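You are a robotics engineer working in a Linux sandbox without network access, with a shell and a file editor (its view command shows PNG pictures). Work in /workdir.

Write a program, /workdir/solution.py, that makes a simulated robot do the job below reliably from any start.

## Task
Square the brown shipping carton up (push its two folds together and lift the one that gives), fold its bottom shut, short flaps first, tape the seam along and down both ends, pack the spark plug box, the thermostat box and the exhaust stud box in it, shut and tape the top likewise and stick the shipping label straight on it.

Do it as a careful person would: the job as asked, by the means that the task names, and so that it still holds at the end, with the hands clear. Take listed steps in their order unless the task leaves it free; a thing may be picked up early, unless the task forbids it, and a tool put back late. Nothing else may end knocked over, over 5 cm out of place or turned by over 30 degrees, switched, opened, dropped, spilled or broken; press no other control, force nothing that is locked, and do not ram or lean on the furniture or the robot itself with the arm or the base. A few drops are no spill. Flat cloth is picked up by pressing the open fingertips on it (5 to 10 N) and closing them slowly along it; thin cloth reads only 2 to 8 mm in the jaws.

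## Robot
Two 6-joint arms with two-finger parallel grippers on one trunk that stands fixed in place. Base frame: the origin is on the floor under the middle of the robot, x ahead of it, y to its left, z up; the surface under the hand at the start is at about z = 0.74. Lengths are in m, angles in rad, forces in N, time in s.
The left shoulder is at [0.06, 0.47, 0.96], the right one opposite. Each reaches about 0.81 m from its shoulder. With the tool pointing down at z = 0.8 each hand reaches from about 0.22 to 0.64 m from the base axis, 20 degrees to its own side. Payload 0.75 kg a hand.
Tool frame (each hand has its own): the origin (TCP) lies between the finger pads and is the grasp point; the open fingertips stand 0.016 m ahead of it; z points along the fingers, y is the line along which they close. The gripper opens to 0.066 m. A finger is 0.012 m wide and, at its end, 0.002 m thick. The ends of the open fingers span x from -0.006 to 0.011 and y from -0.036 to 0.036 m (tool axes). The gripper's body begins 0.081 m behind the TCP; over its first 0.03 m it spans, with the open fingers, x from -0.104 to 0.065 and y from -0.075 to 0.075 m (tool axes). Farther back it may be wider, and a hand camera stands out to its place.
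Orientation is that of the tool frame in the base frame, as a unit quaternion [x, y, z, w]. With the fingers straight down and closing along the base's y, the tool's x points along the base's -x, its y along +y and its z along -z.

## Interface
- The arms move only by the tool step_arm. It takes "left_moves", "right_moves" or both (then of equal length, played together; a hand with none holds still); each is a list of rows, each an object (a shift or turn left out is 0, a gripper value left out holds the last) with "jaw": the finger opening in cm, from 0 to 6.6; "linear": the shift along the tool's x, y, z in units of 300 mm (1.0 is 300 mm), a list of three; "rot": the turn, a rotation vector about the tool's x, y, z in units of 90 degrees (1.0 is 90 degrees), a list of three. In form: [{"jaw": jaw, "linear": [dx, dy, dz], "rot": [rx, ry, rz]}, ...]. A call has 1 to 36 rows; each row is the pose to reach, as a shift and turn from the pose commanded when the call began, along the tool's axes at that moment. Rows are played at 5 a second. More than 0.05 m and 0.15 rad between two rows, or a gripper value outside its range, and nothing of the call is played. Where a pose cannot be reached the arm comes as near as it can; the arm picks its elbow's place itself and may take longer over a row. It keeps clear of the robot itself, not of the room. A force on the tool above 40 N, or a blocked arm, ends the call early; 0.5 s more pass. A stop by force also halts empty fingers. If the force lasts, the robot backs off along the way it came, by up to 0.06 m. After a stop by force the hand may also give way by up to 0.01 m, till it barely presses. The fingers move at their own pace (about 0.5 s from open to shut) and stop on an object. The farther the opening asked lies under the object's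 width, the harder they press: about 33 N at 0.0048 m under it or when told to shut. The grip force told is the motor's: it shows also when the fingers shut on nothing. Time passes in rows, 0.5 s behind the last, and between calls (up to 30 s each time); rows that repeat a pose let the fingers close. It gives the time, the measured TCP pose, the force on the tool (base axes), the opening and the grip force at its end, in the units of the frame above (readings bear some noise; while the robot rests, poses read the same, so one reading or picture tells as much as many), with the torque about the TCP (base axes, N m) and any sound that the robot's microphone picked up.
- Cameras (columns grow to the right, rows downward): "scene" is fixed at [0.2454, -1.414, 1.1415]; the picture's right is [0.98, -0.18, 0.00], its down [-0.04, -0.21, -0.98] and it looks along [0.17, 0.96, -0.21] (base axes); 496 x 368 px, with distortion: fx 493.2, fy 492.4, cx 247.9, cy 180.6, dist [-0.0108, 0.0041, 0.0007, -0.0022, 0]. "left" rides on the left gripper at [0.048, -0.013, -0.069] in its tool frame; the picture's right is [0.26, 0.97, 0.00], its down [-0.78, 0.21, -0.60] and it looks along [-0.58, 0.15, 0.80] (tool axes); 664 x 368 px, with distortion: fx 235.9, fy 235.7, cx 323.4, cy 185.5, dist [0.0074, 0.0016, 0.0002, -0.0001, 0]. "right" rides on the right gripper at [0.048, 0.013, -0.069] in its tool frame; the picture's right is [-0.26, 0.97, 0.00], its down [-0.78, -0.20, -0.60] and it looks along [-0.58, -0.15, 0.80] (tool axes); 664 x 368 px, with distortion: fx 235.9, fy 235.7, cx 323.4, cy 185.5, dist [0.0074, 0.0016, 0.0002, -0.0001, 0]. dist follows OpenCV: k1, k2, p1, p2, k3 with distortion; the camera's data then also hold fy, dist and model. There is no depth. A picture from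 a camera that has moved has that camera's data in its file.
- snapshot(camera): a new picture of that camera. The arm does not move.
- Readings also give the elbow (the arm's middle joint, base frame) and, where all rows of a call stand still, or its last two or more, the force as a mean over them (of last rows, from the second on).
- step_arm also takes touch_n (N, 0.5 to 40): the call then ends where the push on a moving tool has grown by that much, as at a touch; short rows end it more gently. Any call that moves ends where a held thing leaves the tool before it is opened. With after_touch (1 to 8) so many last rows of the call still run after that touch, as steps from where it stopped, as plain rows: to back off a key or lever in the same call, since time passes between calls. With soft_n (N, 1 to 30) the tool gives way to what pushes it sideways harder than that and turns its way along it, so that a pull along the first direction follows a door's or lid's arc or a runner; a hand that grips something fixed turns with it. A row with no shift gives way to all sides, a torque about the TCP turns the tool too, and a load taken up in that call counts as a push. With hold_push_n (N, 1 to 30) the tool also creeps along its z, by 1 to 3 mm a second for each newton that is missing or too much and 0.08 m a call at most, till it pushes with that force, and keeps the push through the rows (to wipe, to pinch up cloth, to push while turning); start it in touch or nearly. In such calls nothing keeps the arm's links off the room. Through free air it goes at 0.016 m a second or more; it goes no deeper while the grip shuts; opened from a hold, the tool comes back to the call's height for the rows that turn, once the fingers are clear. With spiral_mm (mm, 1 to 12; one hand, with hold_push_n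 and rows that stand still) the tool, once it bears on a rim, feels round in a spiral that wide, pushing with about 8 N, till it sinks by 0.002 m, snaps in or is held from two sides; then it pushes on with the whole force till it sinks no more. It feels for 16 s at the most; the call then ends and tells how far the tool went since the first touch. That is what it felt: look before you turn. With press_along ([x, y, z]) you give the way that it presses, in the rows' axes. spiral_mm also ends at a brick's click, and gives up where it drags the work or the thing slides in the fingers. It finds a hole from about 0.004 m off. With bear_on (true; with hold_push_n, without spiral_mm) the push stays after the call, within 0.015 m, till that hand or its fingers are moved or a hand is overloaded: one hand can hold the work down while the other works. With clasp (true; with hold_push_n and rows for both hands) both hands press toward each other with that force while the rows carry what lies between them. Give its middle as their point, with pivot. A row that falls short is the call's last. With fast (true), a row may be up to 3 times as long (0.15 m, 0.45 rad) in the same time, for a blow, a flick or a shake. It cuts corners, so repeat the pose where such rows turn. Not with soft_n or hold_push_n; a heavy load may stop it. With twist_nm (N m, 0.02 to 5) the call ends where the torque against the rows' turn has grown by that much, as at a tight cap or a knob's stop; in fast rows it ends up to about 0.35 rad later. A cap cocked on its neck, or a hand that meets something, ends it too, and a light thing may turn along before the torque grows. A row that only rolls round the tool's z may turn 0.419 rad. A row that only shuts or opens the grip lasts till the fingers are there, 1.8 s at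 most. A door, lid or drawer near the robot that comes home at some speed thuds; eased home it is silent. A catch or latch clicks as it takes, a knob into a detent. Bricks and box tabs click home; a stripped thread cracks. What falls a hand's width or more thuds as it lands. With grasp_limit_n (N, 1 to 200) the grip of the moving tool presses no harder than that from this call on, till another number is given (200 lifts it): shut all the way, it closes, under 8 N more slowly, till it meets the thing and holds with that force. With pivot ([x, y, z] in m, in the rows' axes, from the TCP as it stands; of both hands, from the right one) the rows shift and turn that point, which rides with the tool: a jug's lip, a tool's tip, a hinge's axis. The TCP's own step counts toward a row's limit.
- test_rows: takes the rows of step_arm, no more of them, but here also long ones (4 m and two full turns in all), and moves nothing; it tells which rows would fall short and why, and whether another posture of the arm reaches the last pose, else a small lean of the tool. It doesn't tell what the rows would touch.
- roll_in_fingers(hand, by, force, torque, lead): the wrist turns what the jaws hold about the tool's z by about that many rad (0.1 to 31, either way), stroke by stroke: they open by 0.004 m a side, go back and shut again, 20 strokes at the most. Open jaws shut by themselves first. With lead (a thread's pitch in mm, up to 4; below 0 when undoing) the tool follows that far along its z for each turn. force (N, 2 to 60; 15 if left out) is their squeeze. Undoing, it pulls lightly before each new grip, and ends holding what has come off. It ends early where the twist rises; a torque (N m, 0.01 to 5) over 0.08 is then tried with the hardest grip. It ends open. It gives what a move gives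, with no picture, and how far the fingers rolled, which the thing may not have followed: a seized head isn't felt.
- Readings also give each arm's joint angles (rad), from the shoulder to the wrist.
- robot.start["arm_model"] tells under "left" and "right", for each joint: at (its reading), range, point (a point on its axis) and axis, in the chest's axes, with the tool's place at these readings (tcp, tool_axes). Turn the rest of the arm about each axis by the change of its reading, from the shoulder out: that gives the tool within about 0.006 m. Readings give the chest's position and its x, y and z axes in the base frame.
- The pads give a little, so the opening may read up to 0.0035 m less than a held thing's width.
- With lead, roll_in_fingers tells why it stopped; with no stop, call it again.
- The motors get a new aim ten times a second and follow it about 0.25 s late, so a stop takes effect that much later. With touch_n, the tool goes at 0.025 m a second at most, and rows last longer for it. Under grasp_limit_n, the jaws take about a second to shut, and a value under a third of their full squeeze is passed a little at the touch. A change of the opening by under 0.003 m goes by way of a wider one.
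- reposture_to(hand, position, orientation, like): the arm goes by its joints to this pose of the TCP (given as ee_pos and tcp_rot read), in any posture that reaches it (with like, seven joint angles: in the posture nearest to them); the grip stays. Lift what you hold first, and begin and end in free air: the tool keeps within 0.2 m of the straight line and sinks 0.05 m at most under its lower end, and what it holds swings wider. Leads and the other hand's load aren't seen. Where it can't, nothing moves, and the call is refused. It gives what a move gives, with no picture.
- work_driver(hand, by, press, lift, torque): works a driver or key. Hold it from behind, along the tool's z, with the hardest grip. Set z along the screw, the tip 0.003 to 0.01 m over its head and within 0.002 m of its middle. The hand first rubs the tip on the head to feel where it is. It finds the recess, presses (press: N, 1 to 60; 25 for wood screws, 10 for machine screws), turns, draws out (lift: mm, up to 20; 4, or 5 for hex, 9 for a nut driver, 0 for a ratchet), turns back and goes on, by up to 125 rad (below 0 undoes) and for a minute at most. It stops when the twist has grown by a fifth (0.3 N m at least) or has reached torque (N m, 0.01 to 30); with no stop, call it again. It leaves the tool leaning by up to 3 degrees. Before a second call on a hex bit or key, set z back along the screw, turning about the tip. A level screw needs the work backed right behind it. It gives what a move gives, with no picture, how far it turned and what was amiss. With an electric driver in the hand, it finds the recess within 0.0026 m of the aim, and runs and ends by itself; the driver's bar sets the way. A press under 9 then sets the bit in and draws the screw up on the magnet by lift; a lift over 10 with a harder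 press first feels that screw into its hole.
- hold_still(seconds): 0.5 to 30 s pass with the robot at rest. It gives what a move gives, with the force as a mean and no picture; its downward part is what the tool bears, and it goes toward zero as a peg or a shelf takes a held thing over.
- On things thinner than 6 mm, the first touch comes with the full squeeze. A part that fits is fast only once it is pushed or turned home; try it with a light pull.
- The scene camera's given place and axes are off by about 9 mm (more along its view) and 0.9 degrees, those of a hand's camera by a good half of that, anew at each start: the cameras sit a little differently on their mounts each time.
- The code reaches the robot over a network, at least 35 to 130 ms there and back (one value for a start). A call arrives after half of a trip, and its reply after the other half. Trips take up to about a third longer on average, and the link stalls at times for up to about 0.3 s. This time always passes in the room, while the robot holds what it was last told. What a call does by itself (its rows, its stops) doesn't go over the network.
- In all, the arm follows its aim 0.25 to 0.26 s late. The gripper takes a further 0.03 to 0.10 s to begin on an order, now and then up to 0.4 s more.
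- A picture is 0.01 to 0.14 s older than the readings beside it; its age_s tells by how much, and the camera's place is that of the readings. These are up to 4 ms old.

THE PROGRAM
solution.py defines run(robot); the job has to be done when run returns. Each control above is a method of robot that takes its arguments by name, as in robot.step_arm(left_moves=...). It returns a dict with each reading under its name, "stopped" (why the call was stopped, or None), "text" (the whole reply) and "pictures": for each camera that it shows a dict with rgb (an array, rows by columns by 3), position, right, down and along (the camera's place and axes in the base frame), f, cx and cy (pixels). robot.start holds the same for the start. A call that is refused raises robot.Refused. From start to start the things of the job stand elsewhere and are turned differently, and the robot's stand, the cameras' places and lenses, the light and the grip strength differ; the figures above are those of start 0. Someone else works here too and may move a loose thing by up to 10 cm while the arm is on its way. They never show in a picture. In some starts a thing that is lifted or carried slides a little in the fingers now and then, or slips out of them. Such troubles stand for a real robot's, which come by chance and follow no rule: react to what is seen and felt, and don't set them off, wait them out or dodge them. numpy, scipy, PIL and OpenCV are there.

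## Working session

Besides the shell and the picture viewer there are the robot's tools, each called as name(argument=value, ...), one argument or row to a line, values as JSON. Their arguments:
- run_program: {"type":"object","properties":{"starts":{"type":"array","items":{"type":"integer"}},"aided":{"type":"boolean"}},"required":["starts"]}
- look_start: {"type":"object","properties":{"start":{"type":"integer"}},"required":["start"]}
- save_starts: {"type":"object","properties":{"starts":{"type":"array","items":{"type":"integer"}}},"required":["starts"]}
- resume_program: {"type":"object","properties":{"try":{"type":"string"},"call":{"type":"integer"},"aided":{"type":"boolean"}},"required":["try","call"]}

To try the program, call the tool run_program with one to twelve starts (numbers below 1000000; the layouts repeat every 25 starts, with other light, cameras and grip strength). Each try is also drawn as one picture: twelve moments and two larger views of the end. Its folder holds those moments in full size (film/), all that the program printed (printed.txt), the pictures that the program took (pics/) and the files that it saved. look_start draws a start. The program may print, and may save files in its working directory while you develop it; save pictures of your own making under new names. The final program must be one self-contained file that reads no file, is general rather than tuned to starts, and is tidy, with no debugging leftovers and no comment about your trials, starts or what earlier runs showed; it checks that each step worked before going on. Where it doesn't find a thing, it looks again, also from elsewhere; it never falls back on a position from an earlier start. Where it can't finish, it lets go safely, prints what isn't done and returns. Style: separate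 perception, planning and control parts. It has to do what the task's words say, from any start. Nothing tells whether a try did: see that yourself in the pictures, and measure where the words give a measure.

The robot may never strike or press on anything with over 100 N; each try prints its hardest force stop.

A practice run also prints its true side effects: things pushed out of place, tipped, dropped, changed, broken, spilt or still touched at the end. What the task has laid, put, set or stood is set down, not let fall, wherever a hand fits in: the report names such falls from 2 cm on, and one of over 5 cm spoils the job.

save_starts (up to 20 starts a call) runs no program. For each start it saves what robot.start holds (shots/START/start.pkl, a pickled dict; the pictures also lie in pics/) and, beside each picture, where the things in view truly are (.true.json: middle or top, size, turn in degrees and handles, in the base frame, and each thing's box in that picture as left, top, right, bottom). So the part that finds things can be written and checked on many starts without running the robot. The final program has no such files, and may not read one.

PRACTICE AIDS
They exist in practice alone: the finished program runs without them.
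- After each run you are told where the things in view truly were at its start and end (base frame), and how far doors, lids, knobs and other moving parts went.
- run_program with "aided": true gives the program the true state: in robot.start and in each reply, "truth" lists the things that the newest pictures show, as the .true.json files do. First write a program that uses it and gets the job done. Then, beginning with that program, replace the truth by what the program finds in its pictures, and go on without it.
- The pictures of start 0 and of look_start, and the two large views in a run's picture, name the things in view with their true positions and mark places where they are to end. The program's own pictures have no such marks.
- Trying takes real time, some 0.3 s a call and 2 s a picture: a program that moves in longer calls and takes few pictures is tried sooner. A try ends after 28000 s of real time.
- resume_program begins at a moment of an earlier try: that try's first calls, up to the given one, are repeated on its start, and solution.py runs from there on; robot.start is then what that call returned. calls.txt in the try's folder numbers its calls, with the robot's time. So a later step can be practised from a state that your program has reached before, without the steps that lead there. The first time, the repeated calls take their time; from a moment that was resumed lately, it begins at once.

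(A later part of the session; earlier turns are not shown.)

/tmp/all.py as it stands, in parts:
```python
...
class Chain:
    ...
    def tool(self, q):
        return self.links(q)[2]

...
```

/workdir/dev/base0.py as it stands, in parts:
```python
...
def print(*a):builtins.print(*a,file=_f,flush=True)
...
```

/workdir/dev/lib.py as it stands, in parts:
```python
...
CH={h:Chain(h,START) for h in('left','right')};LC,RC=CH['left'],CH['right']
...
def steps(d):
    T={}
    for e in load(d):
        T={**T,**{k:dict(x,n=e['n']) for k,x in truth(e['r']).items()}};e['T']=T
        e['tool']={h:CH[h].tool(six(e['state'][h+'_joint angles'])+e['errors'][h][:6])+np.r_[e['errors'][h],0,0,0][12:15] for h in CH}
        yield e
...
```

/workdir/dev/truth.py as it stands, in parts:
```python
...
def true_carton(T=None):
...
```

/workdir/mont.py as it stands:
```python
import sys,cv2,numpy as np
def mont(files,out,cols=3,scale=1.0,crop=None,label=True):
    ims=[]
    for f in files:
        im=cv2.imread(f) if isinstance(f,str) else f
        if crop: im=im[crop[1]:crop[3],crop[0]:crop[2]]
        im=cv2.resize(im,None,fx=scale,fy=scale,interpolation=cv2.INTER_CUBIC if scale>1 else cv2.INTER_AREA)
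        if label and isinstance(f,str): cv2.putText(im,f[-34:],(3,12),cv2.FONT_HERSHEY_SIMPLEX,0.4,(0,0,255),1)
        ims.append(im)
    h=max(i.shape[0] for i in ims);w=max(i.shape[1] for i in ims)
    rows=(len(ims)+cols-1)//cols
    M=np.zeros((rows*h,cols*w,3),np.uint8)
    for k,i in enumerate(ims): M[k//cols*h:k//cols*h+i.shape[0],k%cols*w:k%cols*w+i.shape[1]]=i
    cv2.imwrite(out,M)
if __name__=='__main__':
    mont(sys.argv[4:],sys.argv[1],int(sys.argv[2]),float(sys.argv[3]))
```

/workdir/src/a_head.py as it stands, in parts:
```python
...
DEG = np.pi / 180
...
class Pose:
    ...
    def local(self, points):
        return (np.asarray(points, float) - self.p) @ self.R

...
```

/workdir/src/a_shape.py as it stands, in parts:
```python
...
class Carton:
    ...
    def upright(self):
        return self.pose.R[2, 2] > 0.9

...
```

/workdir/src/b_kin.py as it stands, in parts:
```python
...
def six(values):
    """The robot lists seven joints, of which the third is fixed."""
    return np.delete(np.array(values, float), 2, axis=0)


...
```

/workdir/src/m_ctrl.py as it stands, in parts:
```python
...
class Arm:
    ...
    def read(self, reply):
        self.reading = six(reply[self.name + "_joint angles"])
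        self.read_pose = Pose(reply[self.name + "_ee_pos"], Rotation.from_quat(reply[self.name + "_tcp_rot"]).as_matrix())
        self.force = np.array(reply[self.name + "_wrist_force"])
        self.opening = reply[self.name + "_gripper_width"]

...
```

```bash
cd /workdir; cat > /tmp/a.py <<'E'
exec(open('/workdir/dev/lib.py').read())
for d,ns in(('042_start14',range(426,440)),('034_start14',range(150,163)),('049_start19',range(205,222)),('049_start13',range(208,222))):
    print(d)
    for e in steps(d):
        if e['n'] in ns and e['kind']=='step_arm':
            K=upright(true_carton(e['T']));P=e['tool']['left'];ch=CH['left'];ch.errors=np.r_[e['errors']['left'],0,0,0][:15]
            A=ch.tool(e['aim']['left']);P=ch.tool(six(e['state']['left_joint angles'])+ch.errors[:6]);ch.errors=np.zeros(15)
            S=K.top
            print(e['n'],'tip',(S.local(P((.011,0,.016)))*1e3).round(),'aim',(S.local(A((.011,0,.016)))*1e3).round(),'dip',round(np.arcsin(-P.R[2,2])/DEG),'F',(np.array(e['state']['left_wrist_force'])@S.R).round(),'dq',((e['aim']['left']-six(e['state']['left_joint angles'])-e['errors']['left'][:6])*1e3).round(),'fl',(K.flaps[0]/DEG).round(),e['state']['left_gripper_width'],{k:v for k,v in e['args'].items() if 'moves' not in k})
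E
python3 /tmp/a.py
```

```text
042_start14
427 tip [-58.  -2.  12.] aim [-60.   0.   1.] dip 41 F [ 5. -2. 12.] dq [ -2.  18.  -2.   8.   5. -13.] fl [74. 89. 75. 89.] 0.0659 {}
428 tip [-58.  -2.   9.] aim [-60.   0.   1.] dip 41 F [ 5. -2. 10.] dq [ -2.  14.  -4.   6.  10. -11.] fl [79. 89. 80. 89.] 0.0402 {}
429 tip [-58.  -2.   7.] aim [-60.   0.  -2.] dip 41 F [ 6. -1. 11.] dq [-2. 14. -2.  0.  9. -6.] fl [82. 89. 82. 89.] 0.0402 {}
430 tip [-59.   0.   1.] aim [-62.   2. -11.] dip 41 F [ 5. -2. 12.] dq [  0.  16.   4. -34.   3.  37.] fl [88. 90. 88. 90.] 0.0402 {}
431 tip [-59.   1.  -0.] aim [-63.   2. -14.] dip 41 F [ 7. -2. 12.] dq [  1.  19.   4. -25.   6.  26.] fl [90. 90. 90. 90.] 0.0402 {}
432 tip [-59.   1.  -1.] aim [-64.   1. -16.] dip 41 F [ 7. -1. 13.] dq [  3.  20.   5. -26.   4.  27.] fl [90. 90. 90. 90.] 0.0402 {}
433 tip [-59.   1.  -0.] aim [-64.   1. -16.] dip 40 F [ 5. -1. 13.] dq [  3.  20.   5. -23.   7.  25.] fl [90. 90. 90. 90.] 0.0402 {}
434 tip [-59.   1.  -1.] aim [-64.   1. -16.] dip 41 F [ 4. -2. 14.] dq [  3.  20.   3. -23.   7.  25.] fl [90. 90. 90. 90.] 0.0402 {}
435 tip [-60.  -0.  -1.] aim [-64.   1. -16.] dip 41 F [ 4. -1. 13.] dq [  1.  20.   3. -23.   7.  25.] fl [90. 90. 90. 90.] 0.0402 {}
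436 tip [-57.  -1.  -1.] aim [-61.   1. -16.] dip 40 F [ 4. -1. 13.] dq [  1.  20.   3. -23.   9.  25.] fl [90. 90. 90. 90.] 0.0402 {}
437 tip [-57.  -1.  -1.] aim [-61.   1. -16.] dip 40 F [ 3. -0. 13.] dq [  1.  20.   3. -23.   9.  25.] fl [90. 90. 90. 90.] 0.0402 {}
438 tip [-57.  -1.  -1.] aim [-61.   1. -16.] dip 40 F [ 2. -1. 13.] dq [  1.  20.   3. -23.   9.  25.] fl [90. 90. 90. 90.] 0.0402 {}
439 tip [-57.  -1.  -2.] aim [-61.   1. -16.] dip 41 F [ 1. -1. 13.] dq [  1.  20.   1. -23.   9.  25.] fl [90. 90. 90. 90.] 0.0402 {}
034_start14
158 tip [-29.  -0.  -2.] aim [-36.   4. -24.] dip 39 F [ 8.  1. 11.] dq [ -9.  23.  15.   7.   6. -11.] fl [90. 90. 90. 90.] 0.0402 {}
159 tip [-29.  -0.  -1.] aim [-36.   4. -24.] dip 39 F [ 7.  1. 12.] dq [ -9.  25.  15.   7.   6. -11.] fl [90. 90. 90. 90.] 0.0402 {}
160 tip [-29.  -0.  -1.] aim [-36.   5. -24.] dip 39 F [ 5.  1. 11.] dq [ -9.  25.  13.   7.   6. -11.] fl [90. 90. 90. 90.] 0.0402 {}
161 tip [-30.  -0.  -1.] aim [-36.   4. -24.] dip 39 F [ 6.  1. 11.] dq [ -9.  25.  13.   7.   6. -11.] fl [90. 90. 90. 90.] 0.0402 {}
162 tip [-29.  -0.  -1.] aim [-35.   4. -24.] dip 39 F [ 4.  1. 11.] dq [ -9.  25.  13.   7.   6. -11.] fl [90. 90. 90. 90.] 0.0402 {}
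049_start19
205 tip [-59.   2.  73.] aim [-58.   1.  76.] dip 42 F [ 1. -1. -8.] dq [ 2.  0. -6. -2. -1.  3.] fl [44. 86. 43. 86.] 0.0655 {}
206 tip [-59.   2.  76.] aim [-58.   1.  76.] dip 42 F [ 1.  1. -7.] dq [ 2.  0.  3. -2. -8. -8.] fl [44. 86. 43. 86.] 0.0655 {}
208 tip [-52.   1.  17.] aim [-58.   2.   1.] dip 40 F [ 4. -1. 10.] dq [-0. 12. 13. -0. 16.  4.] fl [67. 88. 68. 88.] 0.0659 {}
209 tip [-52.   1.  17.] aim [-58.   1.   1.] dip 40 F [ 1.  0. 10.] dq [-0. 12. 13.  2. 16.  4.] fl [72. 89. 73. 89.] 0.04 {}
210 tip [-51.   1.  11.] aim [-58.   2.  -8.] dip 39 F [ 3. -1. 13.] dq [-0. 14. 15.  3. 16.  3.] fl [78. 89. 78. 89.] 0.04 {}
211 tip [-52.   1.   9.] aim [-58.   1.  -8.] dip 40 F [ 5.  0. 11.] dq [-0. 14. 10.  5. 19.  3.] fl [79. 89. 80. 89.] 0.04 {}
212 tip [-52.   1.   9.] aim [-58.   1.  -8.] dip 40 F [ 5.  0. 12.] dq [-0. 14. 10.  5. 19.  3.] fl [79. 89. 80. 89.] 0.04 {}
213 tip [-42.   1.   8.] aim [-47.   2.  -8.] dip 40 F [-3. -0. 10.] dq [-0. 14.  8.  5. 19.  3.] fl [80. 89. 80. 89.] 0.04 {}
214 tip [-41.   1.   7.] aim [-47.   2.  -8.] dip 40 F [-2.  0.  9.] dq [-0. 12.  8.  5. 19.  3.] fl [80. 89. 81. 89.] 0.04 {}
215 tip [-40.   2.   4.] aim [-47.   2. -17.] dip 39 F [ 4.  0. 12.] dq [-0. 19. 12.  9. 19. -4.] fl [84. 89. 84. 89.] 0.04 {}
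216 tip [-40.   2.   3.] aim [-47.   2. -17.] dip 39 F [ 3.  1. 12.] dq [-0. 17. 12. 10. 19. -4.] fl [85. 89. 85. 89.] 0.04 {}
217 tip [-26.   1.   2.] aim [-33.   2. -17.] dip 39 F [ 3. -1. 12.] dq [-0. 16. 11.  5. 24. -3.] fl [86. 90. 86. 90.] 0.04 {}
218 tip [-26.   1.   1.] aim [-32.   2. -17.] dip 39 F [ 2. -0. 12.] dq [-0. 16.  9.  5. 24. -3.] fl [86. 90. 87. 90.] 0.04 {}
219 tip [-25.   1.   2.] aim [-32.   2. -17.] dip 39 F [ 0.  0. 11.] dq [-0. 16.  9.  5. 26. -3.] fl [87. 90. 88. 90.] 0.04 {}
220 tip [-13.   1.   0.] aim [-20.   2. -17.] dip 39 F [-1. -1. 10.] dq [-0. 14.  9.  5. 26. -1.] fl [88. 90. 88. 90.] 0.04 {}
221 tip [-13.   2.  -0.] aim [-19.   2. -17.] dip 39 F [-1. -0.  9.] dq [-0. 14.  7.  5. 26. -1.] fl [88. 90. 89. 90.] 0.04 {}
049_start13
208 tip [-61.  -0.  76.] aim [-61.  -0.  76.] dip 42 F [26. -1.  2.] dq [-1. -2.  3.  5. -2. -8.] fl [43. 87. 43. 87.] 0.0659 {}
210 tip [-58.   1.  13.] aim [-61.  -0.   1.] dip 41 F [ 5.  0. 11.] dq [ 1. 13.  7.  4.  2. -4.] fl [70. 88. 70. 88.] 0.0659 {}
211 tip [-59.   1.  11.] aim [-61.  -0.   1.] dip 41 F [ 4.  0. 12.] dq [ 1. 13. -2.  4. 14. -4.] fl [76. 89. 76. 89.] 0.0402 {}
212 tip [-58.   1.   9.] aim [-61.  -0.  -5.] dip 40 F [ 5. -2. 13.] dq [ 2. 17. -0.  1. 18. -3.] fl [79. 89. 79. 89.] 0.0402 {}
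213 tip [-57.   1.   4.] aim [-61.  -0. -11.] dip 40 F [ 6. -1. 13.] dq [ 2. 18.  2. -2. 16.  2.] fl [83. 89. 83. 89.] 0.0402 {}
214 tip [-56.   1.  -0.] aim [-61.  -0. -17.] dip 40 F [ 6. -2. 14.] dq [ 2. 19.  4. -3. 16.  5.] fl [87. 90. 87. 90.] 0.0402 {}
215 tip [-56.   1.  -0.] aim [-61.  -0. -17.] dip 40 F [ 4. -1. 13.] dq [ 2. 19.  4. -3. 17.  5.] fl [88. 90. 88. 90.] 0.0402 {}
216 tip [-50.   1.  -3.] aim [-54.  -0. -17.] dip 40 F [ 3. -0. 13.] dq [ 2. 17.  2. -3. 17.  5.] fl [89. 90. 89. 90.] 0.0402 {}
217 tip [-50.   1.  -3.] aim [-54.  -0. -17.] dip 40 F [ 2. -0. 12.] dq [ 2. 17.  0. -5. 19.  5.] fl [90. 90. 90. 90.] 0.0402 {}
218 tip [-48.   1.  -2.] aim [-54.  -0. -26.] dip 39 F [ 7. -1. 15.] dq [ 2. 28.  5. -4. 20.  6.] fl [90. 90. 90. 90.] 0.0402 {}
219 tip [-48.   1.  -4.] aim [-54.  -0. -26.] dip 39 F [ 4. -1. 16.] dq [ 2. 26.  3. -4. 23.  6.] fl [90. 90. 90. 90.] 0.0402 {}
220 tip [-44.   0.  -3.] aim [-51.  -1. -27.] dip 39 F [ 1. -1. 16.] dq [ 2. 28.  3. -4. 27.  7.] fl [90. 90. 90. 90.] 0.0402 {}
221 tip [-42.   0.  -3.] aim [-48.  -1. -26.] dip 39 F [-0. -0. 14.] dq [ 2. 26.  3. -6. 27.  7.] fl [90. 90. 90. 90.] 0.0402 {}
```

```bash
cd /workdir; cat src/b_kin.py src/l_layout.py src/f_world.py
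```

```text
# =============================================================================
# Kinematics
# =============================================================================

UPPER_ARM, FOREARM, HAND = vec(0.0596, 0, 0.3), 0.3, 0.2
JOINT_MARGIN = 0.13
FINGERTIP = vec(0.003, 0, 0.016)
JAW_OPEN = 0.066
CAMERA_MOUNT = {"left": Pose((0.048, -0.013, -0.0695), rot((-0.5439, -0.418, 1.264))),
                "right": Pose((0.048, 0.013, -0.0703), rot((-0.448, -0.5821, 1.7595)))}


def six(values):
    """The robot lists seven joints, of which the third is fixed."""
    return np.delete(np.array(values, float), 2, axis=0)


class Chain:
    """One arm's geometry, with the errors of its six joint readings, of its camera's mount and of its foot."""

    def __init__(self, name, start):
        model = start["arm_model"][name]
        self.name = name
        self.side = 1.0 if name == "left" else -1.0
        self.mirror = np.diag([1.0, -self.side, 1.0])
        self.shoulder = np.round(np.add(model["point"][1], start["chest position"]), 3)
        self.low, self.high = (six(model["range"]) + [JOINT_MARGIN, -JOINT_MARGIN]).T
        self.errors = np.zeros(15)
        self.white = None

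    def links(self, q):
        """Elbow, wrist and tool pose at these joint angles."""
        R = rot_z(q[0]) @ rot_y(q[1])
        elbow = R @ UPPER_ARM
        R = R @ rot_y(q[2] - np.pi / 2)
        wrist = elbow + R[:, 0] * FOREARM
        R = R @ rot_x(q[3]) @ rot_y(q[4]) @ rot_x(q[5]) @ rot_y(np.pi / 2)
        m, s = self.mirror, self.shoulder + self.errors[12:]
        return m @ elbow + s, m @ wrist + s, Pose(m @ (wrist + R[:, 2] * HAND) + s, m @ R @ m)

    def tool(self, q):
        return self.links(q)[2]

    def solve(self, pose, bend=1):
        """Joint angles for a tool pose with the wrist bent this way (1 or -1), or None."""
        R = self.mirror @ pose.R @ self.mirror
        w = self.mirror @ (pose.p - self.shoulder - self.errors[12:]) - R[:, 2] * HAND
        out, upper = np.hypot(w[0], w[1]), np.linalg.norm(UPPER_ARM)
        span = np.hypot(out, w[2])
        if not 0.1 < span < upper + FOREARM - 0.004:
            return None
        rise = np.arctan2(w[2], out) + np.arccos((upper**2 + span**2 - FOREARM**2) / (2 * upper * span))
        dip = np.arctan2(upper * np.sin(rise) - w[2], out - upper * np.cos(rise))
        lean = np.arctan2(UPPER_ARM[2], UPPER_ARM[0]) - rise
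        W = (rot_z(heading(w)) @ rot_y(dip)).T @ R @ rot_y(-np.pi / 2)
        q = vec(heading(w), lean, dip + np.pi / 2 - lean, np.arctan2(bend * W[1, 0], -bend * W[2, 0]),
                bend * np.arccos(np.clip(W[0, 0], -1, 1)), np.arctan2(bend * W[0, 1], bend * W[0, 2]))
        return q if (q > self.low).all() and (q < self.high).all() else None

    def ease(self, poses, bend):
        """How far the arm stays from a stretched elbow, a straight wrist and its limits on a way through poses."""
        way = [self.solve(pose, bend) for pose in poses]
        if len(poses) > 1 and all(q is not None for q in way):
            way += [self.solve(a.toward(b, 0.5), bend) for a, b in zip(poses, poses[1:])]
            way[::2], way[1::2] = way[:len(poses)], way[len(poses):]
        if any(q is None for q in way) or np.abs(np.diff(way, axis=0)).max(initial=0) > 1.3:
            return -np.inf
        way = np.array(way)
        return min(way[:, 2].min() - 55 * DEG, np.abs(way[:, 4]).min() - 8 * DEG,
                   (way - self.low).min(), (self.high - way).min())

    def best_bend(self, poses, present=1):
        """The ease of a way through poses, and the wrist's bend that gives it."""
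        kept, other = self.ease(poses, present), self.ease(poses, -present)
        return (kept, present) if kept > min(other, 8 * DEG) - 3 * DEG else (other, -present)

    def mount(self, errors=None):
        e = self.errors if errors is None else errors
        nominal = CAMERA_MOUNT[self.name]
        return Pose(nominal.p + e[6:9], rot(e[9:12]) @ nominal.R)

    def camera(self, reading, errors=None):
        e = self.errors if errors is None else errors
        return self.tool(reading + e[:6]) @ self.mount(e) + (e - self.errors)[12:]



# =============================================================================
# Planning: where on the table to work
# =============================================================================

def appraise(make, fixtures, at_least):
    """The least merit of the manoeuvres that a function yields, and those; it gives up below at_least."""
    merit, manoeuvres = 1.0, []
    try:
        for manoeuvre in make():
            manoeuvres.append(manoeuvre)
            merit = min(merit, manoeuvre.merit(fixtures, at_least))
            if merit <= at_least:
                break
    except Failure:
        merit = -np.inf
    return merit, manoeuvres


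def choose(options, fixtures, what):
    """Of options, each a cost and a function that yields manoeuvres, the manoeuvres with the best merit less cost."""
    best, chosen = -2.5, None
    for cost, make in sorted(options, key=lambda option: option[0]):
        if 1 - cost > best:
            merit, manoeuvres = appraise(make, fixtures, best + cost)
            if merit - cost > best:
                best, chosen = merit - cost, manoeuvres
    if not chosen:
        raise Failure(f"there is no room or reach for {what}")
    return chosen


def upright_carton(station, on_flaps):
    return Carton(station, flaps=[[0] * 4, [0 if on_flaps else np.pi / 2] * 4]).resting()


def stations(table, ideal, xs, ys, yaws):
    """Places for the carton on the table, each with a cost for being off the ideal and for a corner that overhangs."""
    for place in product(xs, ys, vec(*yaws) * DEG):
        overhang = table.distance(Block(on_table(*place), (LENGTH + 0.02, WIDTH + 0.02, 0)).corners).max()
        if overhang < 0.04:
            yield np.linalg.norm((place - ideal) * (4, 4, 1.2)) + 12 * overhang, on_table(*place)


def plan_taping_station(arms, table, fixtures):
    def work(station):
        for on_flaps in (False, True):
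            carton = upright_carton(station, on_flaps).folded(np.pi / 2, np.pi / 2)
            taping = Taping(arms, carton)
            yield from (taping, taping.steadying, carrying(arms, carton, station))
    places = stations(table, vec(0.36, -0.17, -59 * DEG), np.arange(0.34, 0.45, 0.02), np.arange(-0.2, -0.13, 0.015), (-55, -59, -63, -68))
    manoeuvres = choose([(cost, partial(work, station)) for cost, station in places], fixtures, "taping")
    return station_of(manoeuvres[0].cartons[0]), manoeuvres


def plan_folding_station(arms, table, fixtures, taping_station):
    def work(station):
        low, tall = upright_carton(station, False), upright_carton(station, True)
        yield LongFolding(arms, low.folded(np.pi / 2, Splaying.REST))
        yield Splaying(arms, low)
        yield ShortFolding(arms, low)
        yield ShortFolding(arms, Carton(tall.pose, SPRUNG_BACK))
        yield LongFolding(arms, tall.folded(np.pi / 2, 0))
        yield carrying(arms, low.folded(np.pi / 2, 0), taping_station)
        yield turning_over(arms, upright_carton(taping_station, True).folded(np.pi / 2, np.pi / 2), station)
    places = stations(table, vec(0.36, 0, -75 * DEG), np.arange(0.3, 0.45, 0.015), np.arange(-0.1, 0.05, 0.02), (-91, -83, -75, -67, -59))
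    manoeuvres = choose([(cost, partial(work, station)) for cost, station in places], fixtures, "folding")
    return station_of(manoeuvres[0].carton), manoeuvres


def station_of(carton):
    return on_table(*carton.pose.p[:2], carton.pose.yaw)


def plan_standing(arms, fixtures, carton, station):
    """A Standing that ends at the station or, where that is cramped, short of it."""
    def work(arm, goal, slant, camera_up):
        yield Standing(arm, carton, goal, slant * DEG, camera_up)
    goals = [(0, station)] + [(5 * short, on_table(*(station.p - short * EY)[:2], carton.pose.yaw)) for short in (0.04, 0.08)]
    grips = ((30, False), (20, False), (10, False), (42, False), (42, True), (30, True), (20, True))
    options = [(0.005 * abs(slant - 30) + cost, partial(work, arm, goal, slant, camera_up))
               for arm in arms for cost, goal in goals for slant, camera_up in grips]
    return choose(options, fixtures, "standing the carton up")[0]


def erecting(arms, fixtures, flat, station):
    """The manoeuvres that take the carton from where it lies flat to its station."""
    yield Squaring(arms, flat)
    yield plan_standing(arms, fixtures, Squaring.result(flat), station)


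def plan_squaring_station(arms, table, fixtures, station):
    places = stations(table, vec(0.37, -0.18, -90 * DEG), (0.32, 0.335, *np.arange(0.35, 0.46, 0.02)), (-0.22, -0.2, -0.18, -0.16), (-96, -90, -84, -76))
    manoeuvres = choose([(cost, partial(erecting, arms, fixtures, flat, station)) for cost, flat in places], fixtures, "squaring")
    return manoeuvres[0].flat, manoeuvres


def plan_sliding(arms, world, flat, goal):
    """A Shifting that takes the flat carton to the goal; where the hands cannot do that, a Sliding toward it."""
    def off(pose):
        return np.linalg.norm([*(pose.p - goal.p), 0.2 * wrap(pose.yaw - goal.yaw)])

    def spare(pose):
        sheet = Block(pose, (2 * FLAT_HALF, 2 * (LONG_CREASE + FLAP), 0.002)).spheres
        return min(0.012, sheet.gaps(world.fixtures[len(ROBOT_STAND):]).min()) - world.table.distance(pose.p - 0.06 * EX)

    def ways():
        yield from (Shifting(arms, flat, goal, dips) for dips in product((70, 58), (90, 75, 105, 60)))
        shoves = [Shove(edge * np.pi / 2, aside, distance) for edge in range(4) for aside in (-1, -0.4, 0, 0.4, 1)
                  for distance in (0.025, 0.045, 0.07, 0.1)]
        for shove in sorted(shoves, key=lambda shove: off(flat @ shove.result)):
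            if spare(flat @ shove.result) > spare(flat) - 0.002:
                yield from (Sliding(arm, flat, shove, dip * DEG, roll)
                            for dip in (75, 95, 60, 112, 130) for roll in (0, np.pi) for arm in arms)
    for way in ways():
        if way.merit(world.fixtures, 0.1) > 0.1:
            return way
    raise Failure("the flat carton cannot be brought within reach")


def slidings(arms, world, flat, goal):
    """The room that it takes to bring the flat carton to the goal, as manoeuvres."""
    for _ in range(4):
        way = plan_sliding(arms, world, flat, goal)
        swept = Manoeuvre(way.ways, way.jaws)
        swept.cartons = [lying_carton(flat.toward(way.goal, share), 2 * DEG) for share in (0.5, 1)]
        yield swept
        flat = way.goal
        if flat is goal:
            break


def plan_carrying(arms, fixtures, carton, station):
    """The usual way to carry the carton or, where that is cramped, one with the hands turned otherwise."""
    def work(tilt, *rolls):
        yield carrying(arms, carton, station, tilt, rolls)
    grips = np.array(list(product((35, 50, 22), (-10, 25, -45, 60), (20, 50, 75, -15))))
    costs = np.abs(grips - grips[0]) @ (0.02, 0.01, 0.01)
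    return choose([(cost + 0.7 * (cost > 0), partial(work, *grip)) for cost, grip in zip(costs, grips)], fixtures, "carrying")[0]


def plan_labelling(arms, carton, label):
    """A Peeling and the Labelling that follows from it."""
    def work(peeling, *choice):
        yield peeling
        yield Labelling(peeling, arms[peeling.arm is arms[0]], carton, *choice)
    peelings = [Peeling(arm, label, askew * DEG, roll * np.pi / 2)
                for arm in arms for askew in (0, 12, -12, 25, -25, 38, -38) for roll in (1, -1)]
    peelings = [peeling for peeling in peelings if peeling.volume.gaps(carton.panels()).min() > 0.015]
    options = [(1.5 * abs(peeling.askew) + 0.01 * abs(dip - 60) + 0.05 * roll, partial(work, peeling, flap, turn, dip * DEG, roll))
               for peeling in peelings for flap in (1, -1) for turn in (0, np.pi) for dip in (60, 45, 80) for roll in (0, np.pi)]
    return choose(options, ROBOT_STAND, "labelling")


def plan_labelling_station(arms, world):
    """Where the carton is or, if it is in the way there, a place to which it can be carried."""
    carton, here = world.carton, station_of(world.carton)

    def work(station):
        if station is not here:
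            yield carrying(arms, carton, station)
        yield from plan_labelling(arms, carton.moved(station).resting(), world.feeder @ LABEL.pose)
    places = stations(world.table, vec(*here.p[:2], here.yaw), (0.31, 0.36), (-0.27, -0.2, 0.0, 0.08), (-60, -90))
    options = [(0, partial(work, here))] + [(0.7 + 0.3 * cost, partial(work, station)) for cost, station in places]
    first = choose(options, ROBOT_STAND, "labelling")[0]
    return station_of(first.cartons[-1]) if first.cartons else here


def parking_places(box, table, reserved, others, side):
    """Places for a box, clear of the reserved Spheres and of other things; the roomy ones to this side come first."""
    places = []
    for x, y, yaw in product(np.arange(0.22, 0.62, 0.015), np.arange(-0.1, 0.52, 0.015), np.arange(0, 180, 30) * DEG):
        if table.distance(vec(x, y, TABLE)) > 0 or reserved.distance(vec(x, y, TABLE + 0.02)) < 0.03:
            continue
        place = standing((x, y, yaw), box.size)
        if table.distance(Block(on_table(x, y, yaw), (box.size + 0.02) * (1, 1, 0)).corners).max() < 1e-6:
            spare = reserved.gaps([place])[0]
            apart = min(min(other.distance(place.edges).min(), place.distance(other.edges).min()) for other in others)
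            if spare > 0.015 and apart > 0.014:
                places.append((2 * min(spare, 0.04) + min(apart, 0.035) + 0.25 * side * y - 0.1 * x, place))
    return [place for _, place in sorted(places, key=lambda entry: -entry[0])]


def plan_parking(arms, name, world, reserved, carton):
    """A grasp and a place for a box that is in the way or cannot be packed from where it is, or None.
    Where the left hand cannot bring it straight to a good place, it is first brought within easy reach."""
    box, left = world.goods[name], arms[:1]
    obstacles = world.obstacles(box)
    others = [other for other in world.fixtures + list(world.goods.values()) if isinstance(other, Block) and other is not box]

    def packable(goal):
        return plan_packing(left, goal, name, carton, others + [TABLE_TOP] + carton.panels())

    def handy(goal):
        return any(grasps(left, goal, obstacles, plain=True))
    panels = Spheres(*(panel.spheres.rows for panel in world.carton.panels()))
    for arm, keep_clear, suits in [(arms[0], reserved, packable)] + [(arm, panels, handy) for arm in arms if not handy(box)]:
        holds = list(islice(grasps([arm], box, obstacles), 4))
        places = parking_places(box, world.table, keep_clear, others, arm.chain.side) if holds else []
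        for place in places[:600:2] + places[600::5]:
            for grasp, half_turn in product(holds, (0, np.pi)):
                goal = Block(place.pose @ Pose(R=rot_z(half_turn)), box.size)
                pose = goal.pose @ grasp.hold
                if room(arm, [pose + HOVER * EZ, pose], obstacles) > 0.007:
                    if suits(goal):
                        return grasp, goal
                    break
    return None


def plan_clearing(arms, world, manoeuvres, station):
    """The next box to move, as its name, grasp and new place, or None when all are well placed."""
    carton = upright_carton(station, False).folded(0, Splaying.REST)
    rows = np.vstack([manoeuvre.volume.rows for manoeuvre in manoeuvres])
    reserved, misplaced = Spheres(rows[rows[:, 2] - rows[:, 3] < TABLE + 0.075]), []
    spare = {name: reserved.gaps([box])[0] for name, box in world.goods.items()}
    for name, box in world.goods.items():
        plan = spare[name] > 0.006 and plan_packing(arms[:1], box, name, carton, world.obstacles(box, carton))
        if plan:
            reserved = Spheres(reserved.rows, hand_spheres(JAW_OPEN).at(plan[0].pose).rows)
        else:
            misplaced.append(name)
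    for name in sorted(misplaced, key=lambda name: np.linalg.norm(world.goods[name].pose.p - arms[0].chain.shoulder)):
        plan = plan_parking(arms, name, world, reserved, carton)
        if plan:
            return name, *plan
    if misplaced:
        raise Failure(f"there is no way to put the {misplaced[0]} aside")
    return None


class World:
    """What is known of the things on the table. The tape gun is not listed while held, nor a box once packed."""

    def __init__(self):
        self.table = self.leaflet = self.feeder = self.gun = self.carton = self.carried = None
        self.goods = {}

    @property
    def furniture(self):
        return ROBOT_STAND + [FEEDER.at(self.feeder), LABEL.at(self.feeder)] + ([self.leaflet] if self.leaflet else [])

    @property
    def fixtures(self):
        """The things that are to stay where they are."""
        return self.furniture + ([GUN.at(self.gun)] if self.gun else [])

    @property
    def things(self):
        return self.fixtures + list(self.goods.values())

    def obstacles(self, but=None, carton=None):
        if not self.carton:
            return ROBOT_STAND + UNSEEN
        goods = [box for name, box in self.goods.items() if box is not but and name != self.carried]
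        return [TABLE_TOP, *self.fixtures, *(carton or self.carton).panels(), *goods]
```

```bash
cd /workdir; sed -n '/^def gun_misfit\|^def gun_/,$p' src/e_things.py | head -190; cat dev/dry1.py
```

```text
def gun_silhouettes(view, red):
    """The Silhouettes of the tape gun's red parts, and of those together with its tape."""
    labels = cv2.connectedComponents(closed(red | view.mask("tape"), 7).astype(np.uint8))[1]
    return [Silhouette(view, mask, view.pale_mask) for mask in (red, np.isin(labels, labels[red]))]


def gun_misfit(pairs, pose):
    red, tape = [pose(part) for part in GUN_RED], [pose(part) for part in GUN_TAPE]
    return np.concatenate([np.append(reds.misfit(red), whole.misfit(red + tape)) for reds, whole in pairs])


def find_gun(views, table):
    """The pose of the tape gun where it lies on the table, or None."""
    reds = [(view, patch(view, opened(view.mask("red"), 3), table, 0.045, 0.3, 0.001)) for view in views]
    pairs = [gun_silhouettes(view, red) for view, red in reds if red is not None]
    if not pairs:
        return None

    def pose(place):
        return on_table(*place, GUN_HEIGHT) @ Pose((0.17, -0.045, 0))
    middle = pairs[0][0].middle(0.045)
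    place, off = fit_model(lambda place: gun_misfit(pairs, pose(place)), [(*middle[:2], yaw) for yaw in np.arange(-2, 4)],
                           vec(0.05, 0.05, 1))
    return pose(place) if off < 0.15 else None


def gun_lies_at(view, pose):
    """Whether the tape gun's red handle and roll show where this pose has them."""
    red = grown(view.mask("red"), 7)
    regions = [view.covered(pose(part)) & ~view.robot_mask for part in GUN_RED[:2]]
    return all((red & region).sum() >= 0.6 * region.sum() - 100 for region in regions)


def track_gun(view, expected):
    """The pose of the tape gun in the other hand, or None. It may have slid and turned between the pads."""
    silhouettes = []
    for colour, part in (("red", GUN_RED[0]), ("tape", GUN_TAPE[0])):
        mask = pieces_at(opened(closed(view.mask(colour), 3), 3), grown(view.covered(expected(part)), 15), 400)
        if mask is None:
            return None
        silhouettes.append(Silhouette(view, mask, view.pale_mask))
    pads = Pose((-0.18, 0.035, 0))

    def pose(e):
        return expected @ pads @ Pose(e[:3], rot(e[3:])) @ pads.inverse()
    e, off = fit_model(lambda e: gun_misfit([silhouettes], pose(e)), [np.zeros(6)], vec(0.01, 0.0005, 0.004, 0.002, 0.08, 0.002))
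    return pose(e) if off < 0.3 else None


def carton_silhouettes(views, guess, gun):
    silhouettes = []
    for view in views:
        mask = view.mask("card") | view.mask("tape")
        for part in GUN_TAPE if gun else ():
            mask &= ~grown(view.covered(gun(part)), 9)
        expected = view.covered(np.vstack([panel.edges for panel in guess.panels()]))
        mask = pieces_at(opened(closed(mask, 5), 5), expected, 1500)
        if mask is not None:
            silhouettes.append(Silhouette(view, binary_fill_holes(mask), view.pale_mask))
    return silhouettes


def carton_mismatch(silhouettes, carton):
    """How much of the silhouettes the carton leaves uncovered and how much ground it covers, as a share of their area.
    What is dark may be the carton's inside or may hide it, and counts little."""
    shares = []
    for silhouette in silhouettes:
        view, mask = silhouette.view, silhouette.mask
        differs = mask ^ np.any([view.covered(panel.corners) for panel in carton.panels()], 0)
        shares.append(np.where(mask | view.pale_mask, 1, 0.08)[differs].sum() / mask.sum())
    return np.mean(shares)


def fit_carton(silhouettes, guess, looseness):
    """The carton with its place, skew and free flaps fitted, and its mismatch."""
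    free = (guess.flaps < SHUT_FLAP) & [[True], [not guess.upright]]

    def carton(e):
        flaps = guess.flaps.copy()
        flaps[free] += e[4:]
        fitted = Carton(Pose(guess.pose.p + (*e[:2], 0), rot_z(e[2]) @ guess.pose.R), guess.skew + e[3], flaps)
        return fitted if guess.upright else fitted.resting()
    spread = vec(*vec(0.01, 0.01, 0.05) * looseness, 0.05 if (guess.flaps < SHUT_FLAP).all() else 0.01, *[0.05] * free.sum())
    e, _ = fit_model(lambda e: all_misfits(silhouettes, [panel.edges for panel in carton(e).panels()]),
                     [0 * spread], spread, (25 * looseness, 10, 4, 1.5))
    return carton(e), carton_mismatch(silhouettes, carton(e))


def likely_cartons(silhouettes, guesses):
    """The shapes and turns that the guessed cartons may have taken, laid over the silhouettes; the best come first."""
    def middle(silhouette, pixels, carton):
        hull = cv2.convexHull(np.clip(pixels, 0, silhouette.view.size).astype(np.float32))
        moments = cv2.moments(hull)
        return silhouette.view.on_plane([vec(moments["m10"], moments["m01"]) / (moments["m00"] + 1e-9)], carton.pose.p)[0]

    shapes, cartons = [], []
    for guess in {guess.upright: guess for guess in guesses[::-1]}.values():
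        shapes += ([guess.folded(*angles) for angles in FLAP_RESTS] if guess.upright else
                   [lying_carton(flat_under(guess), skew * DEG) for skew in (5, 35, 72)])
    for shape, turn in product(guesses + shapes, np.arange(-75, 76, 15) * DEG):
        carton = shape.moved(Pose(shape.pose.p, rot_z(turn) @ shape.pose.R))
        corners = np.vstack([panel.corners for panel in carton.panels()])
        shift = np.mean([middle(s, s.rim, carton) - middle(s, s.view.project(corners, s.camera), carton) for s in silhouettes], 0)
        cartons.append(carton.moved(carton.pose + shift))
    return sorted(cartons, key=partial(carton_mismatch, silhouettes))


def track_carton(views, guesses, gun, thorough):
    """The carton as fitted from the best of some guesses, of which the first is preferred, and its mismatch.
    If none of them fits well, or the search is to be thorough, other shapes and places are tried too."""
    silhouettes = carton_silhouettes(views, guesses[0], gun)
    if not silhouettes:
        return None, np.inf
    fits = [fit_carton(silhouettes, guess, 1) for guess in guesses]

    def best():
        return min(fits, key=lambda fit: fit[1] - 0.004 * (fit is fits[0]))
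    for needed in (thorough, False):
        if needed or best()[1] > 0.05:
            fits += [fit_carton(silhouettes, guess, 3) for guess in likely_cartons(silhouettes, guesses)[:6]]
            guesses = [best()[0]]
            fits.append(fit_carton(silhouettes, guesses[0], 1))
    return best()


def carton_has_moved(view, carton, gun):
    """Whether a good part of the carton's outline is far from where it should be."""
    parts = [panel.edges for panel in carton.panels()]
    return any(np.mean(silhouette.misfit(parts) > 20) > 0.17 for silhouette in carton_silhouettes([view], carton, gun))


def shows_in_carton(name, view, carton):
    """Whether one of the small boxes is seen through the carton's opening."""
    opening = view.covered(Block(carton.top, (LENGTH, WIDTH, 0)).edges)
    return (opened(view.mask(GOODS[name][0]), 3) & opening).sum() > 200


def tape_shows(views, carton, points):
    """For points on the shut carton: 1 where tape is seen, -1 where bare card is, 0 where neither."""
    body, votes = Block(carton.pose, (LENGTH, WIDTH, 2 * LONG_CREASE)), 0
    for view in views:
        shown = sample(1.0 * view.mask("tape") - view.mask("card"), view.project(points))
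        votes = votes + shown * ~body.hides(view.pose.p, points)
    return np.sign(np.round(votes))


def measure_tape(views, carton):
    """The share of the seam that is taped on both sides, and how far down the tape runs at each end."""
    seam = [(x, y, 0) for x in np.arange(-0.1, 0.101, 0.005) for y in (-0.008, 0.008)]
    shown = tape_shows(views, carton, carton.top(seam))
    depths, tails = np.arange(0.006, 0.075, 0.002), []
    for x in (LENGTH / 2 + BOARD, -LENGTH / 2 - BOARD):
        run = np.cumsum(tape_shows(views, carton, carton.top([(x, 0, -depth) for depth in depths])))
        tails.append(depths[run.argmax()] if run.max() > 0 else 0.0)
    return (shown > 0).sum() / max(10, np.abs(shown).sum()), tails


def fit_label(views, expected, margin):
    """The pose of the label, in the plane of the expected pose and within a margin of it; or None."""
    silhouettes = []
    for view in views:
        ground = view.mask("card") | view.mask("tape") | (view.dark_patches[0] > 0) & ~view.robot_mask
        near = view.covered(Block(expected, LABEL.size + (2 * margin, 2 * margin, 0)).edges)
        place = view.covered(Block(expected, LABEL.size).edges)
        mask = pieces_at(opened(closed(view.white_mask & (view.light > 0.8), 5), 5) & near, place, 0.2 * place.sum() + 50)
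        if mask is not None:
            silhouettes.append(Silhouette(view, convex(mask), ground))
    if not silhouettes:
        return None

    def pose(e):
        return expected @ Pose((*e[:2], 0), rot_z(e[2]))
    e, off = fit_model(lambda e: all_misfits(silhouettes, [Block(pose(e), LABEL.size).edges]),
                       [(0, 0, turn) for turn in (0, -0.3, 0.3)], vec(0.02, 0.02, 0.3))
    return pose(e) if off < 0.35 else None


def find_label(views, expected, margin):
    """Like fit_label, with a second fit round the first."""
    rough = fit_label(views, expected, margin)
    return rough and fit_label(views, rough, 0.012)
exec(open('/workdir/dev/lib.py').read())
import traceback
def probe(*a):pass
def where(): return '<'.join('%s:%d'%(f.name,f.lineno) for f in traceback.extract_tb(sys.exc_info()[2])[:0:-1])
def job(s):
    global note
    out=[];note=lambda *a:out.append(' '.join(map(str,a))) if a[0]!='TAPE' else 0
    W=pickle.load(open('/workdir/worlds/%d.pkl'%s,'rb'))
    class Fake:
        Refused=RuntimeError;start=START;t=0;n=0;p=0;hops=0
        def step_arm(s,**k):
            r={k:v for k,v in START.items() if 'reach' not in k};s.t+=.6+.2*len(k.get('left_moves',[]));s.n+=1;r['stopped']=None;r['heard']='snap rip';r['left_wrist_force']=[0,0,18]
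            for a in J.arms:
                r[a.name+'_joint angles']=list(np.insert(a.goal,2,0));w=0;tip=a.aim(FINGERTIP)
                r[a.name+'_ee_pos']=a.aim.p;r[a.name+'_tcp_rot']=Rotation.from_matrix(a.aim.R).as_quat()
                for b in J.world.goods.values():
                    if b.distance(tip)<0:w=b.size[0]
                if J.world.gun and GUN.at(J.world.gun).distance(tip)<.01:w=.022
                if a.jaw==0 and 0<a.opening<.06 and not w and getattr(a,'held',0):w=a.opening
                if a.jaw==0 and not w and J.world.carton and J.world.carton.panels()[6].distance(tip)<.03 and not J.world.carton.upright:w=.003
                a.held=w if a.jaw==0 else 0
                r[a.name+'_gripper_width']=max(a.jaw,w)
            return r
        def reposture_to(s,**k):s.hops+=1;s.t+=2;return s.step_arm()
    R=Fake();J=Job(R);L=J.lookout;w=J.world
    def look(arm):J.pilot.play();R.p+=1
    J.pilot.look=look
    def survey():w.__dict__.update({k:v for k,v in W.__dict__.items()});L.calibration=Calibration([]);L.calibration.places.append(vec(*W.flat.p[:2],W.flat.yaw));L.calibration.relocate=lambda v:True
    L.survey=survey
    G=globals();G['track_carton']=lambda v,g,gun,t:(g[0],0);G['carton_has_moved']=lambda *a:False;G['gun_lies_at']=G['shows_in_carton']=lambda *a:True;G['track_gun']=lambda v,e:e;G['measure_tape']=lambda *a:(1,[.05,.05])
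    G['find_goods']=lambda name,views,table,floor=0:w.goods.get(name) if not floor else Block(w.carton.pose,GOODS[name][1]);G['find_gun']=lambda v,table:w.gun;G['find_feeder']=lambda v,table:w.feeder;G['find_label']=lambda v,expected,m:expected
    G['flap_angle']=lambda *a:np.pi/2
    def clasp(plan,sq):
        J.pilot.move({a:plan.clasp(a,0,.012) for a in J.arms});J.pilot.move({a:plan.clasp(a,0,-.004) for a in J.arms});return -.004
    J.pilot.clasp=clasp
    roll0=J.roll
    def roll(plan,st,speed=CREEP):
        x,z=roll0(plan,[(124 if st is plan.UP else -124 if l>40 and z<-10 and x>-130 else x,z,l) for x,z,l in st],speed);return x,z
    J.roll=roll
    exec(open('/workdir/dev/dry_patch.py').read(),{**G,**locals()})
    t0=time.time();ts=[]
    try:
        for k,(what,step) in enumerate(J.steps()):J.insist(step,1);ts.append(round(R.t))
    except Exception as e:out.append('END %d %s %r'%(k,where(),e))
    out.insert(0,'merit %.1f %s'%(min(m.merit(w.furniture) for m in J.manoeuvres),' '.join(perr(p,Pose())[:-2] for p in(J.squaring_station,J.folding_station,J.taping_station,w.carton.pose))))
    return '%d: %s calls %d pics %d hops %d cpu %d %s'%(s,ts[-1],R.n,R.p,R.hops,time.time()-t0,' '.join(out[:1]+out[1:][-1:]))
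print(*pmap(job,list(map(int,sys.argv[1:])) or sorted(int(f[:-4]) for f in os.listdir('/workdir/worlds'))),sep='\n')
```

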